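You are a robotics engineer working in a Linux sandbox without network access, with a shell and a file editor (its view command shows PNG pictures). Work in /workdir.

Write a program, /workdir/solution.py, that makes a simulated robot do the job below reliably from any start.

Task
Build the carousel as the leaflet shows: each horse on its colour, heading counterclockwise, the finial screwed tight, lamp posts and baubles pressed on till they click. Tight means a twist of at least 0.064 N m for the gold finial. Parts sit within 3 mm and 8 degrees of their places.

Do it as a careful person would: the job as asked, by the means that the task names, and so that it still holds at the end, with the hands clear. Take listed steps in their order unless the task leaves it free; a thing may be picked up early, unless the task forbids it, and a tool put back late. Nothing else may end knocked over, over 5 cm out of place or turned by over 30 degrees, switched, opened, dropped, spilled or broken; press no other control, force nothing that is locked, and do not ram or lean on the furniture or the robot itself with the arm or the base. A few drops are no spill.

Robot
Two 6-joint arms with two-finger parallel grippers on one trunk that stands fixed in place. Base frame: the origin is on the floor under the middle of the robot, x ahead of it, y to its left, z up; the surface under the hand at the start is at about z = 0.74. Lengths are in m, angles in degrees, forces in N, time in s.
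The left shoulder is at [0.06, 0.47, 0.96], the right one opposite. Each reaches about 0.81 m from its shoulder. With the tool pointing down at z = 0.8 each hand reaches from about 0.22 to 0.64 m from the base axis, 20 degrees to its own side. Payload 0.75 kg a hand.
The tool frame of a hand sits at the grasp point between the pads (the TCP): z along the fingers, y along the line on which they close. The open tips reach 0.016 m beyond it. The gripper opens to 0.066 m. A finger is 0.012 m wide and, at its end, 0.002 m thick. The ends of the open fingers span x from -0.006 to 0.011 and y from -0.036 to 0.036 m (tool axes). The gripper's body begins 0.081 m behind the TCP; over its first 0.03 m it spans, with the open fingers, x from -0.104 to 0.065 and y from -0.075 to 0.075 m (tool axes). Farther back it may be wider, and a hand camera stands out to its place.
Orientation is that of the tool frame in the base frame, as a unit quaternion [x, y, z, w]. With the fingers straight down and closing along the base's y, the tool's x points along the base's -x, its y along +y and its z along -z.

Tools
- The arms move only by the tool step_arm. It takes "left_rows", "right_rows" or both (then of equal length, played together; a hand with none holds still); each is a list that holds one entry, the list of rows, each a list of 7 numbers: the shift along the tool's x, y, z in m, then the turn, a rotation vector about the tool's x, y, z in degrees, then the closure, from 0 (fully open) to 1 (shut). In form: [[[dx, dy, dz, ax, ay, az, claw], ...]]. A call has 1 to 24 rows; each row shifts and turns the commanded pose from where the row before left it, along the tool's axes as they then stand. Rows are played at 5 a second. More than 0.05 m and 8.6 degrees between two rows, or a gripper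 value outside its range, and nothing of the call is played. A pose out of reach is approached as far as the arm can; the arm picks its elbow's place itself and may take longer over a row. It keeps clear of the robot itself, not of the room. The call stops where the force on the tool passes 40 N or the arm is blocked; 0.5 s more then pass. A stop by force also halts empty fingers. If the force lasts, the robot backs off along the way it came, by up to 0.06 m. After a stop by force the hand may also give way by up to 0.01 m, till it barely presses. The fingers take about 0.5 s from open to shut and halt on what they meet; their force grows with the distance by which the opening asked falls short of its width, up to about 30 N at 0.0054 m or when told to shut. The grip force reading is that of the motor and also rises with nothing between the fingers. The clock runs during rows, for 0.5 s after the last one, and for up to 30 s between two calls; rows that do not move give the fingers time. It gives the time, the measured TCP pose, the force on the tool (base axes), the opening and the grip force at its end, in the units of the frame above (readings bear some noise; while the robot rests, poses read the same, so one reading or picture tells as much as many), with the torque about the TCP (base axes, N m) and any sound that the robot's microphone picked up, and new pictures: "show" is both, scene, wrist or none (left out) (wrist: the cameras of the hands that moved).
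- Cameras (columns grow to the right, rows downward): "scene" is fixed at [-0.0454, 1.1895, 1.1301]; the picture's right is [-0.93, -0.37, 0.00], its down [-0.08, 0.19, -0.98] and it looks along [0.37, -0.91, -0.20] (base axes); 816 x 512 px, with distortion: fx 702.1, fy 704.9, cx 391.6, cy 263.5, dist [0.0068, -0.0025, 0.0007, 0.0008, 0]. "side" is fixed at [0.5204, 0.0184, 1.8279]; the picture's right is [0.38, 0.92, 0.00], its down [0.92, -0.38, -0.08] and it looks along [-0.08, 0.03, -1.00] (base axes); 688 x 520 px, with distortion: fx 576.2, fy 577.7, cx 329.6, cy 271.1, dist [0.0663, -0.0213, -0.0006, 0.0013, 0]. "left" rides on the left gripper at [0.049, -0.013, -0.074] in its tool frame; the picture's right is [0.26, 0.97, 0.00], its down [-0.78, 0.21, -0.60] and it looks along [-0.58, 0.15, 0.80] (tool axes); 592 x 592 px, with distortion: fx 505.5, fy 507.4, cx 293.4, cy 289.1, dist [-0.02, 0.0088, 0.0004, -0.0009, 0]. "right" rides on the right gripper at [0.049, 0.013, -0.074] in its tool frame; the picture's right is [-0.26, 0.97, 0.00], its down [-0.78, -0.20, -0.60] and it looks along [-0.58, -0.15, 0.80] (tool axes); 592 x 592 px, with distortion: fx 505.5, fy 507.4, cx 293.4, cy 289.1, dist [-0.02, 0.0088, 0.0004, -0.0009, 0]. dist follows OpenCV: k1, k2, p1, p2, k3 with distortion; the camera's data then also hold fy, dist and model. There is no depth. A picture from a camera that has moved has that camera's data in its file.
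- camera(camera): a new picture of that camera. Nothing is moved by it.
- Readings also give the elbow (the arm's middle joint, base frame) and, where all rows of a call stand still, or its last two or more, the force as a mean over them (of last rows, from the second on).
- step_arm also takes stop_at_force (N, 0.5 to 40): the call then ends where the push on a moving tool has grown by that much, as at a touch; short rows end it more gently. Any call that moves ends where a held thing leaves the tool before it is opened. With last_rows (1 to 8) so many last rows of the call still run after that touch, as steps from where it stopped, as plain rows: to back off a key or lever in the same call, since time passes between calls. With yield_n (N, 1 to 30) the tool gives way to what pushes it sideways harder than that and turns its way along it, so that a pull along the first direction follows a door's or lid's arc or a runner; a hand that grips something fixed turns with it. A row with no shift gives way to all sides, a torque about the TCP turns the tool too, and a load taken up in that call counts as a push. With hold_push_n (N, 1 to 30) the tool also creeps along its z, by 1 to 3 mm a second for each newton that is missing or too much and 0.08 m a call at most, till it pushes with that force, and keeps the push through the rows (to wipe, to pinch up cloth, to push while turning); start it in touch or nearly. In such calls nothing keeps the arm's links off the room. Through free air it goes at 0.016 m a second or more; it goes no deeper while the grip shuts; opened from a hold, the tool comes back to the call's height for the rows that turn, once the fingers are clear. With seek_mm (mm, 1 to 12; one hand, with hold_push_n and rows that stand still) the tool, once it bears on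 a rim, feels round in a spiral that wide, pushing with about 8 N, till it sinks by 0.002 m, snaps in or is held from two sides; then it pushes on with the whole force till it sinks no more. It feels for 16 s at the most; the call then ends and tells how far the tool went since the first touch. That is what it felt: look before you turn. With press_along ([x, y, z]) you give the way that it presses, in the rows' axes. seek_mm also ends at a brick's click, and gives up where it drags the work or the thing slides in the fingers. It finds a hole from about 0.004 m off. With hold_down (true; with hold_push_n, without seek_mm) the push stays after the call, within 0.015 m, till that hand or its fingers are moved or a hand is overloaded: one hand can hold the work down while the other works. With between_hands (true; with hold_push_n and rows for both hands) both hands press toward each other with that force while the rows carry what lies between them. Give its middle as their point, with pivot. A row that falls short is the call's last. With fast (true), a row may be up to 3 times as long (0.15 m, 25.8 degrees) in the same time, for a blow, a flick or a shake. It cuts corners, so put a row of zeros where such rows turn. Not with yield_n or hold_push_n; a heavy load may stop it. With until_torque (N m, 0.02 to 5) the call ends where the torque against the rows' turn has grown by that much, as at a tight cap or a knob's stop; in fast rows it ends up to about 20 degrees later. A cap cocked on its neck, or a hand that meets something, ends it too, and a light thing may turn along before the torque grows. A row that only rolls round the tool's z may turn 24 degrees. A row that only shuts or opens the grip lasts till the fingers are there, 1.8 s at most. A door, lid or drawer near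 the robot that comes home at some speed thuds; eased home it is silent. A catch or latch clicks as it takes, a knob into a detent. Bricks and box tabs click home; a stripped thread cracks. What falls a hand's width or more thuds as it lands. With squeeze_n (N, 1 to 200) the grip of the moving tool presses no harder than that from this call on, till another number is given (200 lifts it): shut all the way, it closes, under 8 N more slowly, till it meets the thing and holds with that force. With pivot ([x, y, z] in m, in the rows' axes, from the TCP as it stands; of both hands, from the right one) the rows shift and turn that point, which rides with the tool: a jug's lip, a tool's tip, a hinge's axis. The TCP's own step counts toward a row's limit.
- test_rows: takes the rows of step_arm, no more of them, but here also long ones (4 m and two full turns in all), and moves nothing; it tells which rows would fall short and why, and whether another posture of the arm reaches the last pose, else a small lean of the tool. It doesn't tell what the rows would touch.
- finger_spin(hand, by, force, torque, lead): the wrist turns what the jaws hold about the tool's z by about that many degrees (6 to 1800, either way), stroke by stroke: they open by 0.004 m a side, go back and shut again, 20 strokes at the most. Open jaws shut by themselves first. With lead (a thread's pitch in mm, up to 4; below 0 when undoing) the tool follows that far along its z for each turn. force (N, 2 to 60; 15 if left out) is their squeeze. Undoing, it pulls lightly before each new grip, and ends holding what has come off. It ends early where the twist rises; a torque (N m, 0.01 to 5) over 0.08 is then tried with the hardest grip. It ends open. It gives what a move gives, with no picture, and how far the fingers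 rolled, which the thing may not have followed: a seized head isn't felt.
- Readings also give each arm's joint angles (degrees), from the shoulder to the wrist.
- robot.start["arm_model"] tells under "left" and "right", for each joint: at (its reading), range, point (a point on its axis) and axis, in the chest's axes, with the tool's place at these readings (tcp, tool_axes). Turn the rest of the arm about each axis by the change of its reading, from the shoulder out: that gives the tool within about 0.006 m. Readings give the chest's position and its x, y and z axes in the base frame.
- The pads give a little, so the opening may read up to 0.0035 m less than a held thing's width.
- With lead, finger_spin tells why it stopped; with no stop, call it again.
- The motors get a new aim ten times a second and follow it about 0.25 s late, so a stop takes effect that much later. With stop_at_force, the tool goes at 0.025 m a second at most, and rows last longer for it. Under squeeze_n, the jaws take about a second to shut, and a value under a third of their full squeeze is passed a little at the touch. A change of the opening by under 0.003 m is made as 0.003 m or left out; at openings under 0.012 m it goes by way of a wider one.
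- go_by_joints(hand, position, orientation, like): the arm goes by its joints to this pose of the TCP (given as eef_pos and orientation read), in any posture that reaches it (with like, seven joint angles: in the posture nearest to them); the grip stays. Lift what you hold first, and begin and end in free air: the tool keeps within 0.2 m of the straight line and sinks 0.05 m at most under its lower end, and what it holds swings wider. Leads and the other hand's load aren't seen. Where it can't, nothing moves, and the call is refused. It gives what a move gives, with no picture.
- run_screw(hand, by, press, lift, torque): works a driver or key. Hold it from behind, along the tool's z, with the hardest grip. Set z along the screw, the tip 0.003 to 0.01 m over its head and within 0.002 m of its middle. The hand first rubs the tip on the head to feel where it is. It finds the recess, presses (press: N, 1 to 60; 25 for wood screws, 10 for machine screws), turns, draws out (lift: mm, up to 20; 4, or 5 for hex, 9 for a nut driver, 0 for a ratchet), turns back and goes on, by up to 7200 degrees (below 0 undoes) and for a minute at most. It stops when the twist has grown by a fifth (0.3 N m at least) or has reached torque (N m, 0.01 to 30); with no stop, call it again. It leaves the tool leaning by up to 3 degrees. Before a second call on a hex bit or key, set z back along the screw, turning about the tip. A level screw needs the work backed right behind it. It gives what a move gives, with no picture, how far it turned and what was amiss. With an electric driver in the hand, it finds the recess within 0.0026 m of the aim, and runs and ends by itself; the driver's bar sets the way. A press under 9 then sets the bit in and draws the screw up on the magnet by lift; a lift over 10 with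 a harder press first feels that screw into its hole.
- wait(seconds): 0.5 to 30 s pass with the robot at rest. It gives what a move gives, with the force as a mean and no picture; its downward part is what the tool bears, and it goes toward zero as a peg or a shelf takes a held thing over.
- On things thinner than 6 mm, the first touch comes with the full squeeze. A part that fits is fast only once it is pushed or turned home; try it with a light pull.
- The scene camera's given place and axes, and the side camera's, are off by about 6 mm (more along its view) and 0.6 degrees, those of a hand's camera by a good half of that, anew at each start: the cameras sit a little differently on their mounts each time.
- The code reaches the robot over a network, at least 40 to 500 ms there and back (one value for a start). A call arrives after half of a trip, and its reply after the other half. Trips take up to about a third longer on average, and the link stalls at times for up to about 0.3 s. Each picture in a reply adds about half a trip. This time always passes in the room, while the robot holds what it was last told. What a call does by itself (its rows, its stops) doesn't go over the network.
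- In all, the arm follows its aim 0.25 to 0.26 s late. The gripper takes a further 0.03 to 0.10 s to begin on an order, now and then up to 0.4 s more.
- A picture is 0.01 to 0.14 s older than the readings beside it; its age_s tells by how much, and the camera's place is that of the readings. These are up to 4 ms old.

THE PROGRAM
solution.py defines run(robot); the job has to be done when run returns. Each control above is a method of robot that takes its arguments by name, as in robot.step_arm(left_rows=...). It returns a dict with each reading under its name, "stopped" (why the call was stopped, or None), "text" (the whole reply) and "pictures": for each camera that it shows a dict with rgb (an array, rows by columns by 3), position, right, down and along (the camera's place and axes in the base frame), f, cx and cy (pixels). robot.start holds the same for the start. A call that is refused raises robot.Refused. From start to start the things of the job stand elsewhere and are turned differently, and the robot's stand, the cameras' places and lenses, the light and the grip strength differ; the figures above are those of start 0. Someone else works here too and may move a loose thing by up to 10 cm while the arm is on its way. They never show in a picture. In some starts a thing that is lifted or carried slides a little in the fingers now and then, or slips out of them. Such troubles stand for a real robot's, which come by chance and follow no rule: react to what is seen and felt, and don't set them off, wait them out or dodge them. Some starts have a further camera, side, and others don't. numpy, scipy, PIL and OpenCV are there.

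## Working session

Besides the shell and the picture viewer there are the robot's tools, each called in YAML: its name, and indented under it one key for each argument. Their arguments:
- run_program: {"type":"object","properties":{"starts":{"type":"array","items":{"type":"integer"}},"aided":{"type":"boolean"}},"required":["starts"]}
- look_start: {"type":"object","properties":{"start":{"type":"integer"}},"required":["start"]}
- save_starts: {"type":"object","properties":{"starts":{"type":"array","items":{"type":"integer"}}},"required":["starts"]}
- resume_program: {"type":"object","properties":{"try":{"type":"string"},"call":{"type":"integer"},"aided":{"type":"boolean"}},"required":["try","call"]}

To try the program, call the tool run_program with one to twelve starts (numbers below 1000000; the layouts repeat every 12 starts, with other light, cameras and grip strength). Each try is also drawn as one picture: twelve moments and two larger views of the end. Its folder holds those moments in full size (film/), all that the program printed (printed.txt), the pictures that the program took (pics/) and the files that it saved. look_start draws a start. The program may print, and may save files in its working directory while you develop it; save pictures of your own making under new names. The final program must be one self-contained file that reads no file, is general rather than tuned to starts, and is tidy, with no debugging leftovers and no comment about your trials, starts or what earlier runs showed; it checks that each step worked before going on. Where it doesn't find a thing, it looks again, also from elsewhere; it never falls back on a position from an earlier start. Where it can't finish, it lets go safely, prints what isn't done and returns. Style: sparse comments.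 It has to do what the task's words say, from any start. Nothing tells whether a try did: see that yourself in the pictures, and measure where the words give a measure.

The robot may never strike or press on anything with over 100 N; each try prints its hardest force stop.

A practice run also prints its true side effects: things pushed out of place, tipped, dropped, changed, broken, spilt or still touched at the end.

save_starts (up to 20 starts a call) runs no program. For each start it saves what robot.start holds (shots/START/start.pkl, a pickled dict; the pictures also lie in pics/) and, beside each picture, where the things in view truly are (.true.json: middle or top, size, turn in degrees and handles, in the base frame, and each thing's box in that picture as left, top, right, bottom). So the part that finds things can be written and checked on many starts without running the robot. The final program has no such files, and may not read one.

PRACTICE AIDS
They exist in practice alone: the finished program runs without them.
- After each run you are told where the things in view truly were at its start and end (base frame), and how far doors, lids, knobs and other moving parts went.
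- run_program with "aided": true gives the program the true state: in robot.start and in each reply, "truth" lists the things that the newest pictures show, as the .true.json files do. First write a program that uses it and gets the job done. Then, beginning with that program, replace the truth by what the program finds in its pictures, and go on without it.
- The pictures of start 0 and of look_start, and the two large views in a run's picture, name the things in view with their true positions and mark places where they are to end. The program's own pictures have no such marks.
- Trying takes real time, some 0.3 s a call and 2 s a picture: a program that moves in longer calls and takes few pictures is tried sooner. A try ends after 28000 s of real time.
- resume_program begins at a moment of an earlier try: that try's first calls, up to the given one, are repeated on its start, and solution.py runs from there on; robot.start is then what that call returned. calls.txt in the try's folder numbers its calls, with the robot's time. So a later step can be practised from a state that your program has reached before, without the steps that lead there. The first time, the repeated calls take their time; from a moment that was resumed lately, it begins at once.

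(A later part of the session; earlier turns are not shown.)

```bash
cd /workdir && sed -n 560,1090p solution.py
```

```text
FRICTION = np.array([0.26, 0.85, 0.42, 0.15, 0.18, 0.3]) * DEG
COMPLIANCE = np.array([0.38, 0.29, 0.25, 0.5, 0.34, 1.75]) * DEG
JITTER = np.array([0.08, 0.2, 0.25, 0.3, 0.25, 0.3]) * DEG
RUNWAY, RUNWAY_TILTS = 9 * MM, combos(*[(-2, -1, 0, 1, 2)] * 3).T * DEG
SHOULDER, JOINT_WEIGHTS = np.eye(6)[1], np.array([1, 1, 0.8, 0.35, 0.35, 0.2])
PARKED = np.array([0, -17, 110, 0, 85, 0]) * DEG
WORKPLACE = shift(0.52, 0, 0.79)
# Spread of the joint zeros, of the camera on its bracket and of the shoulder's place beside the deck.
ERROR_SPREAD = np.r_[[2.5 * DEG] * 6, [3.5 * MM] * 3, [0.4 * DEG] * 3, 0.05, 0.05, 0.012, 0.7 * DEG, 0.7 * DEG, 3 * DEG]
READING_SPREAD = np.r_[[0.15 * MM] * 3, [0.045 * DEG] * 3]


def links(q):
    """Frames of the upper arm, the forearm and the tool, seen from the shoulder."""
    q = np.moveaxis(q, -1, 0)
    upper = turn(Z, q[0]) @ turn(Y, q[1])
    fore = upper @ shift(*UPPER_ARM) @ turn(Y, q[2])
    return upper, fore, fore @ shift(z=FOREARM) @ turn(Z, q[3]) @ turn(Y, q[4]) @ turn(Z, q[5]) @ shift(z=HAND)


def angles(tool, near=None):
    """The joint angles of tool poses seen from the shoulder, with the wrist posture nearest to `near`."""
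    wrist = tool[..., :3, 3] - HAND * tool[..., :3, 2]
    span, upper = norm(wrist, axis=-1), norm(UPPER_ARM)
    waist = np.arctan2(wrist[..., 1], wrist[..., 0])
    slope = np.arccos(wrist[..., 2] / span)
    lift = slope - np.arccos(np.clip((upper ** 2 + span ** 2 - FOREARM ** 2) / (2 * upper * span), -1, 1))
    droop = slope + np.arccos(np.clip((FOREARM ** 2 + span ** 2 - upper ** 2) / (2 * FOREARM * span), -1, 1))
    lift = lift - np.arctan2(UPPER_ARM[0], UPPER_ARM[2])
    rest = turn(Y, -droop) @ turn(Z, -waist) @ tool
    q = np.stack([waist, lift, droop - lift, np.arctan2(rest[..., 1, 2], rest[..., 0, 2]),
                  np.arccos(np.clip(rest[..., 2, 2], -1, 1)), np.arctan2(rest[..., 2, 1], -rest[..., 2, 0])], -1)
    flipped = wrap(q * (1, 1, 1, 1, -1, 1) + (0, 0, 0, np.pi, 0, np.pi))
    if near is None:
        flip = np.abs(q[..., 3]) > 110 * DEG
    else:
        flip = np.abs(wrap(flipped - near)).sum(-1) < np.abs(wrap(q - near)).sum(-1)
    return np.where(flip[..., None], flipped, q)


def sag(q):
    """How far the soft joints hang beyond their command under the arm's own weight."""
    _, fore, tool = links(q)
    hand = 0.1 * tool[..., :3, 2] - 0.03 * tool[..., :3, 0]
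    outward = np.stack([np.cos(q[..., 0]), np.sin(q[..., 0]), 0 * q[..., 0]], -1)
    elbow, forearm, reach = ((v * outward).sum(-1) for v in (fore[..., :3, 3], FOREARM * fore[..., :3, 2], hand))
    moment = np.cross(hand, (0, 0, -1))
    pitch = (fore @ turn(Z, q[..., 3]))[..., :3, 1]
    return DEG * np.stack([0 * elbow, 3.8 * elbow + 1.5 * forearm + 0.5 * reach, 1.9 * forearm + 1.5 * reach,
                           4 * (moment * fore[..., :3, 2]).sum(-1), 2.5 * (moment * pitch).sum(-1),
                           5 * (moment * tool[..., :3, 2]).sum(-1)], -1)


def jacobian(q, point):
    """Shift and turn of a point on the tool (in tool axes) per radian of each joint."""
    poses = links(q + 1e-6 * np.eye(7, 6, -1))[2] @ shift(*point)
    return np.array([gap(poses[0], pose) for pose in poses[1:]]).T / 1e-6


def joint_room(q):
    return np.minimum(q - JOINT_LOW, JOINT_HIGH - q).min(-1)


def strain(q):
    """A cost for awkward postures, infinite where the arm cannot work."""
    room, bend, pitch = joint_room(q) / DEG, q[..., 2] / DEG, np.abs(q[..., 4]) / DEG
    cost = sum(most * np.clip((soft - value) / (soft - hard), 0, None) ** 2 + np.where(value < hard, np.inf, 0)
               for value, hard, soft, most in ((room, 5, 14, 1), (bend, 29, 52, 1.5), (pitch, 13, 40, 3)))
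    return cost + np.where(np.abs(q[..., 0]) > 100 * DEG, np.inf, 0)


class Arm:
    """One arm: its calibration against the deck and its moves. Joint angles q are as read."""

    def __init__(self, robot, side):
        self.robot, self.side = robot, side
        sign = 1 if side == "right" else -1
        self.signs = np.array([sign, 1, 1, sign, 1, sign])
        self.shoulder = shift(*np.add(robot.start["chest position"], robot.start["arm_model"][side]["point"][1]))
        self.whites, self.mishaps, self.clicked = [], [], False
        self.note(robot.start)
        self.aim, self.bias, self.claw = self.q - sag(self.q), np.zeros(6), 0.0
        self.command = links(self.aim)[2]
        self.bracket = inv(self.shoulder @ links(self.q)[2]) @ View(robot.start["pictures"][side]).read
        self.stand = inv(WORKPLACE) @ self.shoulder
        self.errors, self.sightings = np.zeros(18), []
        self.part = self.hold = self.run = None

    def note(self, reply):
        def read(name):
            return np.array(reply[f"{self.side}_{name}"], float)

        tool = frame(Rotation.from_quat(read("orientation")).as_matrix(), read("eef_pos"))
        joints = np.delete(read("joint angles"), 2) * DEG * self.signs
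        self.q, self.locked = angles(inv(self.shoulder) @ tool, joints), joints[2] < STRAIGHT_ELBOW
        self.wrench, self.opening = np.r_[read("contact_force"), read("moment")], float(read("opening"))
        self.reply = reply
        self.clicked |= "snap" in str(reply.get("heard"))

    @property
    def base(self):
        return self.stand @ twist(self.errors[12:])

    @property
    def mount(self):
        return self.bracket @ twist(self.errors[6:12])

    def tool(self, q=None):
        return self.base @ links((self.q if q is None else q) + self.errors[:6])[2]

    def held(self):
        return self.tool() @ self.hold

    def joints(self, tool, near=None):
        return angles(inv(self.base) @ tool, near) - self.errors[:6]

    def cost(self, q):
        """A cost for awkward postures and for those near one that has failed."""
        return strain(q + self.errors[:6]) + sum(3 * bell((q - bad) * JOINT_WEIGHTS, 8 * DEG) for bad in self.mishaps)

    def cameras(self, q, errors):
        return self.stand @ twist(errors[12:]) @ links(q + errors[:6])[2] @ self.bracket @ twist(errors[6:12])

    def calibrate(self, q, camera, firmness):
        """Takes in one more measured camera pose and fits the arm's errors to all of them."""
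        spread = inv(firmness) + np.diag(READING_SPREAD ** 2)
        self.sightings.append((q, camera, np.linalg.cholesky(inv(spread)).T))
        qs, cameras, weights = (np.array(v) for v in zip(*self.sightings))

        def misses(errors):
            return (weights @ gap(cameras, self.cameras(qs, errors))[..., None])[..., 0]

        trust = np.ones(len(qs))
        for _ in range(5):
            now = misses(self.errors)
            slopes = np.stack([misses(self.errors + step) - now for step in 1e-5 * np.diag(ERROR_SPREAD)], -1) / 1e-5
            slopes, now = (slopes * trust[:, None, None]).reshape(-1, 18), (now * trust[:, None]).ravel()
            self.errors = self.errors - ERROR_SPREAD * np.linalg.solve(
                slopes.T @ slopes + np.eye(18), slopes.T @ now + self.errors / ERROR_SPREAD)
            trust = 1 / np.sqrt(1 + (misses(self.errors) ** 2).sum(1) / 40)
        return norm(misses(self.errors)[-1])

    def send(self, aim):
        """Commands a posture, to be reached by the joints; False if the robot refuses."""
        tool = self.shoulder @ links(aim)[2]
        try:
            self.note(self.robot.go_by_joints(hand=self.side, position=tool[:3, 3].tolist(),
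                                              orientation=Rotation.from_matrix(tool[:3, :3]).as_quat().tolist(),
                                              like=np.insert(aim * self.signs / DEG, 2, 0).tolist()))
        except self.robot.Refused:
            return False
        self.aim, self.command, self.bias = aim, links(aim)[2], np.zeros(6)
        return True

    def swing(self, q):
        """Goes by the joints, straight to this posture; False if the robot refuses."""
        sent = self.send(q - sag(q) + FRICTION * np.clip((q - self.q) / FRICTION, -1, 1))
        if sent:
            self.take_stock()
        return sent

    def unlock(self):
        """Frees an elbow that has gone past straight: high up, with the wrist folded to its stop, it has to bend."""
        high = np.r_[self.q[0], min(self.q[1], 20 * DEG), self.q[2:]]
        folded = [np.r_[high[:2], bend * DEG, 0, JOINT_HIGH[4], high[5]] for bend in (12, 25, 50)]
        for aim in (*np.linspace(self.q, high, 3)[1:], *np.linspace(high, folded[0], 4)[1:-1], *folded):
            self.send(aim)

    def take_stock(self):
        """Raises Trouble if the last move lost the part, was stopped or locked the elbow."""
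        stop, part = self.reply["stopped"], self.part
        if stop:
            self.aim, self.command = self.q, links(self.q)[2]
        if part and (self.opening < MM or "left the tool" in str(stop)):
            part.pose, part.state, self.part = self.held(), MISSING, None
            raise Trouble(f"the {part.kind.name} slipped out of the hand")
        if stop:
            self.mishaps.append(self.q)
            raise Trouble(f"the {self.side} arm was stopped")
        if self.locked:
            self.mishaps.append(self.aim)
            self.unlock()
            raise Trouble(f"the {self.side} elbow went past straight")

    def play(self, aims, opening=None, **options):
        """Plays these commanded postures, one a row."""
        if opening is not None:
            self.claw = float(np.clip(1 - opening / FULL_OPENING, 0, 1))
        path = [self.aim]
        for aim in aims:
            if np.abs(aim - path[-1]).max() > 60 * DEG:
                raise Trouble(f"the {self.side} arm cannot follow that path")
            for pieces in itertools.count(1):
                postures = np.linspace(path[-1], aim, pieces + 1)
                steps = gap(links(postures[:-1])[2], links(postures[1:])[2])
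                if (norm(steps.reshape(-1, 2, 3), axis=2) < (0.045, 8.3 * DEG)).all():
                    break
            path += list(postures[1:])
        for first in range(1, len(path), 24):
            rows = []
            for self.aim in path[first:first + 24]:
                step = untwist(inv(self.command) @ links(self.aim)[2])
                shifted, turned = step[:3].round(4), (step[3:] / DEG).round(2)
                self.command = self.command @ twist(np.r_[shifted, turned * DEG])
                rows.append([*shifted.tolist(), *turned.tolist(), self.claw])
            self.note(self.robot.step_arm(**{f"{self.side}_rows": [rows]}, **options))
            cut_short = re.search(r"out of reach.*?row (\d+)", self.reply["text"])
            if cut_short:
                self.aim = np.mean(path[:first + int(cut_short[1])][-2:], 0)
                self.command = links(self.aim)[2]
                self.mishaps.append(self.q)
            self.take_stock()
            if cut_short:
                break

    def rest(self, rows=1, opening=None, **options):
        self.play([self.aim] * rows, opening, **options)

    def course(self, tools, pace):
        """Commands that take the tool straight through these poses, allowing for sag and friction."""
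        aims, start, q = [], self.tool(), self.q
        drag = np.clip((self.aim - self.bias - q + sag(q)) / FRICTION, -1, 1)
        for tool in tools:
            step = gap(start, tool)
            count = int(max(norm(step[:3]) / pace, norm(step[3:]) / (7.7 * DEG))) + 1
            for share in np.arange(1, count + 1) / count:
                before, q = q, self.joints(nudged(start, step * share), q)
                drag = np.clip(drag + (q - before) / (0.06 * DEG), -1, 1)
                aims.append(q - sag(q) + FRICTION * drag + self.bias)
            start = tool
        return aims

    def glide(self, *tools, pace=0.02, **options):
        self.play(self.course(tools, pace), **options)

    def slacken(self, **options):
        """Takes all push off the tool."""
        self.play([self.q - sag(self.q)], **options)

    def motions(self, point):
        """How a point of the tool moves per radian of each joint."""
        return self.base[:3, :3] @ jacobian(self.q + self.errors[:6], point)[:3]

    def give(self, force, point):
        """The change of command that makes a point of the tool push with this force."""
        return COMPLIANCE * (force @ self.motions(point))

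    def land(self, tool, **options):
        """Rises and comes down on this pose with every joint sliding, so that friction acts alike each time."""
        q, drag = self.joints(tool, self.q), FRICTION * np.sign(self.run)
        here, there = self.q - sag(self.q) - drag, q - sag(q) + self.bias
        top = there - drag - 2 * self.run
        end = there + drag
        self.play([here, here - self.run / 2, top, top, end - 1.5 * self.run, end - self.run, end, end], **options)

    def confirm(self, tool, slack):
        """Raises Trouble unless the fingertips have got this near to a pose."""
        if norm(apply(self.tool() - tool, [PAD_END])) > slack:
            self.mishaps.append(self.joints(tool, self.q))
            raise Trouble(f"the {self.side} hand falls short")

    def poise(self, tool, point, tolerance, tries=4):
        """Lands on a pose in free air till a point of the tool is near enough, learning how far the joints fall short."""
        q, place = self.joints(tool, self.q), tool @ shift(*point)
        tops = [nudged(place, np.r_[0, 0, RUNWAY, tilt]) for tilt in RUNWAY_TILTS]
        runs = q - self.joints(np.array(tops) @ shift(*-point), q)
        merits = (np.abs(runs) / JITTER).min(1) - np.abs(runs).max(1) // (8 * DEG)
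        self.run = runs[(merits + np.minimum(joint_room(q - 2 * runs) / DEG - 3, 0)).argmax()]
        for attempt in range(tries):
            self.land(tool)
            self.confirm(tool, 13 * MM)
            self.bias = self.bias + (q - self.q) / (1.2 + attempt)
            if norm(apply(self.tool(), [point])[0] - place[:3, 3]) < tolerance:
                break

    def lift(self, height, pace=0.02):
        """Goes straight up, drawing in where the arm would be stretched too far, or else by the shoulder alone."""
        tool = raised(self.tool(), height)
        inward = unit(np.r_[(self.base - tool)[:2, 3], 0])
        tools = shift(*np.outer(inward, np.arange(0, height, 3 * MM))) @ tool
        aims = self.course([tools[np.argmax(self.joints(tools, self.q)[:, 2] + self.errors[2] > 22 * DEG)]], pace)
        if np.abs(np.diff([self.aim, *aims], axis=0)).max() > 30 * DEG or joint_room(aims[-1]) < 0:
            aims = [self.aim - SHOULDER * (2 * height + 2 * FRICTION)]
        self.play(aims)

    def locate(self, view):
        """Gives a view of this arm its camera's pose and the fingers that stand in it."""
        tool = self.tool(view.q)
        view.pose = tool @ self.mount
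        view.screens = [(FINGER, tool @ shift(y=view.opening / 2)), (FINGER_MATE, tool @ shift(y=-view.opening / 2))]

    def look(self):
        self.rest(show="wrist")
        view = View(self.reply["pictures"][self.side])
        view.arm, view.q, view.opening = self, self.q, self.opening
        self.locate(view)
        white = view.white_point()
        if white is not None and self.part is None:
            self.whites.append(white)
        view.classify(np.median(self.whites or [(4.9, 4.85, 4.8)], 0))
        return view


# ---------------------------------------------------------------- room to move

CELL = 1.5 * MM
CORNER = np.array([-0.45, -0.8])
FLOOR_PLAN = CORNER + CELL * np.moveaxis(np.mgrid[:600, :1068], 0, -1)
TRAVEL_MARGINS = np.array([3, 10, 20]) * MM


def hand_points():
    """Points on a fingertip, on the rest of that finger and on the hand's body, in tool axes."""
    body = prism(oblong(-20, 22, -77, 77), -98, -72, BLACK) + prism(oblong(20, 64, -25, 25), -93, -69, BLACK)
    body += prism(oblong(-113, -65, -22, 22), -134, -98, BLACK) + prism(oblong(-65, 20, -25, 25), -130, -90, BLACK)
    body += hull(np.c_[oblong(-38, 22, -40, 40), [-135] * 4], np.c_[oblong(-24, 22, -77, 77), [-98] * 4], BLACK)[:4]
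    body += lathe([(38, -240), (38, -130, BLACK)], 12)
    tip = np.r_[FINGER.vertices, FINGER.points]
    finger = np.r_[FINGER.vertices, Shape([(c / MM, BLACK) for c in FINGER.corners], 9).points]
    return tip[tip[:, 2] > -8 * MM], finger[finger[:, 2] <= -8 * MM], Shape(body, 15)


TIP_POINTS, FINGER_POINTS, BODY = hand_points()
BODY_POINTS = BODY.points
SLEEVE = Shape(lathe([(0, 0), (40, 0, BLACK), (40, 330), (0, 330)], 8), 22)


def limbs(arm):
    """The (shape, pose) pairs of an arm from the elbow on."""
    _, fore, tool = (arm.base @ link for link in links(arm.q + arm.errors[:6]))
    return [(FINGER, tool @ shift(y=arm.opening / 2)), (FINGER_MATE, tool @ shift(y=-arm.opening / 2)), (BODY, tool),
            (SLEEVE, fore)]


def burden(arm):
    return [(arm.part.shape, arm.tool() @ arm.hold)] if arm.part else []


def cells(points):
    return np.clip(((points[..., :2] - CORNER) / CELL + 0.5).astype(int), 0, np.array(FLOOR_PLAN.shape[:2]) - 1)


def stamp(heights, shape, pose):
    """Raises the height map to cover a shape."""
    points = apply(pose, np.r_[shape.points, shape.vertices])
    np.maximum.at(heights, tuple(cells(points).T), points[:, 2])


class Terrain:
    """A height map of everything that the hands must stay clear of, and the things that hang above it."""

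    def __init__(self, heights, things=(), hanging=()):
        self.heights, self.widened = heights.copy(), {}
        for shape, pose in things:
            stamp(self.heights, shape, pose)
        self.hanging = hanging and cKDTree(np.concatenate([apply(pose, shape.points[:600]) for shape, pose in hanging]))

    def height(self, points, margin):
        size = 2 * round(margin / CELL) + 1
        if size not in self.widened:
            self.widened[size] = cv2.dilate(self.heights, cv2.getStructuringElement(cv2.MORPH_ELLIPSE, (size, size)))
        index = cells(points)
        return self.widened[size][index[..., 0], index[..., 1]]

    def headroom(self, poses, points, margin):
        """For each pose, the least height of its points over all that lies within the margin of them."""
        rooms = [np.zeros(0)]
        for first in range(0, len(poses), 400):
            placed_points = apply(np.float32(poses[first:first + 400]), np.float32(points))
            rooms.append((placed_points[..., 2] - self.height(placed_points, margin)).min(1))
        return np.concatenate(rooms)

    def clears(self, tools, opening, extra=0.0):
        """Whether the hand is free at each of these poses; extra widens its margins."""
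        free = np.ones(len(tools), bool)
        for points, margin, lift in ((TIP_POINTS, 1.5 * MM, -1.5 * MM), (FINGER_POINTS, 3 * MM, 0)):
            points = points + (0, opening / 2, 0)
            free[free] = self.headroom(tools[free], np.r_[points, points * (1, -1, 1)], margin + extra) > lift
        free[free] = self.headroom(tools[free], BODY_POINTS, 9 * MM + extra) > 5 * MM + extra
        return free

    def passes(self, arm, postures, margin):
        """Whether the hand and its load keep this far from everything in each posture."""
        fingers = np.r_[FINGER.vertices, FINGER_POINTS] + (0, arm.opening / 2, 0)
        points = np.r_[fingers, fingers * (1, -1, 1), BODY_POINTS]
        if arm.part:
            points = np.r_[points, apply(arm.hold, arm.part.shape.points[:400])]
        tools = arm.tool(postures)
        free = (self.headroom(tools, points, margin) > margin) & self.spares(arm, postures)
        if self.hanging:
            sleeves = arm.base @ links(postures[free] + arm.errors[:6])[1]
            limb = np.concatenate([apply(tools[free], points[::2]), apply(sleeves, SLEEVE.points)], 1)
            free[free] = np.isinf(self.hanging.query(limb, distance_upper_bound=margin + 12 * MM)[0]).all(1)
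        return free

    def spares(self, arm, postures):
        """Whether the forearm is free in each posture."""
        return self.headroom(arm.base @ links(postures + arm.errors[:6])[1], SLEEVE.points, 15 * MM) > 5 * MM


def detours(arm, q):
    """Postures above and behind this one."""
    lifted = q - np.array([6, 14, 26])[:, None] * DEG * SHOULDER
    backed = arm.joints(shift(z=np.array([0.01, 0.04, 0.06])) @ arm.tool(q) @ shift(z=np.array([-0.04, -0.04, -0.1])), q)
    return np.r_[lifted, backed, [np.r_[q[0], PARKED[1:5], q[5]]]]


def leeway(arm, postures, terrain):
    """How many of the margins the arm keeps in each posture."""
    return sum(terrain.passes(arm, postures, margin) for margin in TRAVEL_MARGINS)


def travel(arm, goal, terrain):
    """Takes the arm to a posture: straight up out of a tight place, across by its joints and straight down."""
    def clear_above(q):
        postures = arm.joints(raised(arm.tool(q), np.arange(0, 55, 10) * MM), q)
        room = leeway(arm, postures, terrain)
        usable = np.logical_and.accumulate(np.r_[True, np.isfinite(arm.cost(postures[1:]))] & (room >= room[0]))
        index = (room * usable).argmax()
        return postures[index] if index else q

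    start, top = clear_above(arm.q), clear_above(goal)
    if start is not arm.q:
        arm.glide(arm.tool(start))
    cross(arm, top, terrain)
    if top is not goal:
        arm.glide(arm.tool(goal))


def cross(arm, goal, terrain):
    """Takes the arm to a posture by its joints, round what is in the way."""
    def blocked(a, b):
        path = np.linspace(a, b, 3 + int(norm((b - a) * JOINT_WEIGHTS) / (1.2 * DEG)))
        from_ends = norm(arm.tool(path)[:, None, :3, 3] - arm.tool(ends)[:, :3, 3], axis=2)
        needed = np.minimum((end_levels + np.maximum(from_ends // (20 * MM) - 1, -0.5)).min(1), len(TRAVEL_MARGINS))
        return (leeway(arm, path, terrain) < np.floor(needed)).any()

    ends = np.array([arm.q, goal])
    end_levels = leeway(arm, ends, terrain)
    nodes = np.r_[detours(arm, arm.q), detours(arm, goal)]
    share = RANDOM.uniform(0, 1, (80, 1))
    scatter = RANDOM.normal((0, -12, 0, 0, 0, 0), (14, 14, 20, 25, 25, 25), (80, 6)) * DEG
    nodes = np.r_[nodes, share * arm.q + (1 - share) * goal + scatter]
    nodes = nodes[arm.cost(nodes) < 6]
    nodes = np.r_[ends, nodes[terrain.passes(arm, nodes, TRAVEL_MARGINS[-1])]]
    lengths = norm((nodes - nodes[:, None]) * JOINT_WEIGHTS, axis=2) + 20 * DEG
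    here, checked, refusals = 0, set(), 0
    for _ in range(300):
        costs, onward = dijkstra(lengths, indices=1, return_predecessors=True)
        if not np.isfinite(costs[here]):
            break
        route = [here]
        while route[-1] != 1:
            route.append(onward[route[-1]])
        a, b = next((leg for leg in zip(route, route[1:]) if leg not in checked), route[:2])
        if (a, b) not in checked:
            checked.add((a, b))
            if not blocked(nodes[a], nodes[b]):
                continue
        elif swing_far(arm, nodes[b]):
            if b == 1:
                return
            here = b
            continue
        elif (refusals := refusals + 1) > 3:
            break
        lengths[a, b] = lengths[b, a] = np.inf
    arm.mishaps.append(goal)
    raise NoWay(f"the {arm.side} arm finds no free way")


def swing_far(arm, goal, depth=2):
    """Swings to a posture, by halves where the robot refuses the whole way."""
    return arm.swing(goal) or depth > 0 and swing_far(arm, (arm.q + goal) / 2, depth - 1) and swing_far(
        arm, goal, depth - 1)


def viewpoints(arm, target, distances, terrain, margin):
    """Postures from which the arm's camera sees the target past its load: the postures, their lines of sight and costs."""
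    azimuth, lean, spin, distance = combos(range(0, 360, 30), (8, 22, 36, 50, 64), range(0, 360, 30), distances)
    cameras = turn(Z, azimuth * DEG) @ turn(Y, np.pi - lean * DEG) @ turn(Z, spin * DEG) @ arm.mount
    sights = cameras[:, :3, :3] @ unit(np.array([-0.33 * arm.signs[0], -0.15, 1] if arm.part else [0, 0, 1]))
    cameras[:, :3, 3] = target - sights * distance[:, None]
    q = arm.joints(cameras @ inv(arm.mount))
    cost = arm.cost(q)
    good = np.isfinite(cost)
    good[good] = terrain.passes(arm, q[good], margin)
    return q[good], sights[good], cost[good]


# ---------------------------------------------------------------- finding the deck

def deck_pattern(yaw, step):
    """Weights for the colours of the deck's top as seen from above, turned by yaw."""
    xy = np.moveaxis(np.mgrid[-26:27, -26:27], 0, -1).reshape(-1, 2) * step
    eye = np.array([0, 0, 2.0])
    colour = cast(eye, unit(np.c_[xy, 0 * xy[:, 0]] - eye), [(DECK, turn(Z, yaw))])[1].reshape(53, 53)
    top = (colour >= 0) & (colour != HOLE)
    return {c: np.float32((colour == c) / (colour == c).sum() - (c != WOOD) * 2 * (top & (colour != c)) / top.sum())
            for c in (WOOD, PURPLE, TEAL, PINK)}


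def spot_deck(view, span, yaws, step=3 * MM):
    """Where the deck's colours fit best, as a pose, or None."""
    half = round(span / step) + 26
    xy = np.moveaxis(np.mgrid[-half:half + 1, -half:half + 1], 0, -1) * step
    pixels = view.project(np.dstack([xy, 0 * xy[..., 0]]))
    maps = {c: np.float32(view.share(pixels, c) * view.holds(pixels)) for c in (WOOD, PURPLE, TEAL, PINK)}
    best, pose = 1.7, None
    for yaw in yaws:
        score = sum(cv2.matchTemplate(maps[c], weights, cv2.TM_CCORR) for c, weights in deck_pattern(yaw, step).items())
        if score.max() > best:
            i, j = np.unravel_index(score.argmax(), score.shape)
            best, pose = score.max(), shift(*xy[i + 26, j + 26]) @ turn(Z, yaw)
    return pose


def sight_deck(view, guess):
    """The camera's pose as measured against the deck and the stiffness of that measurement, or None."""
    stiffness = np.diag(np.repeat([1 / 0.02, 1 / (4 * DEG)], 3) ** 2)
    pose, met, count, firmness = fit_shape(DECK, guess, [view], lambda p: (stiffness, gap(p, guess)),
                                           reaches=(14, 10, 7, 5, 3, 2, 2))
    if met < 0.55 or met * count < 40:
        return None
    camera = inv(pose) @ view.pose
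    lever = np.eye(6)
    lever[:3, 3:] = -np.cross(camera[:3, 3] - DECK.middle, np.eye(3))
    return camera, lever.T @ (firmness - 0.9 * stiffness) @ lever


# ---------------------------------------------------------------- finding the parts
```

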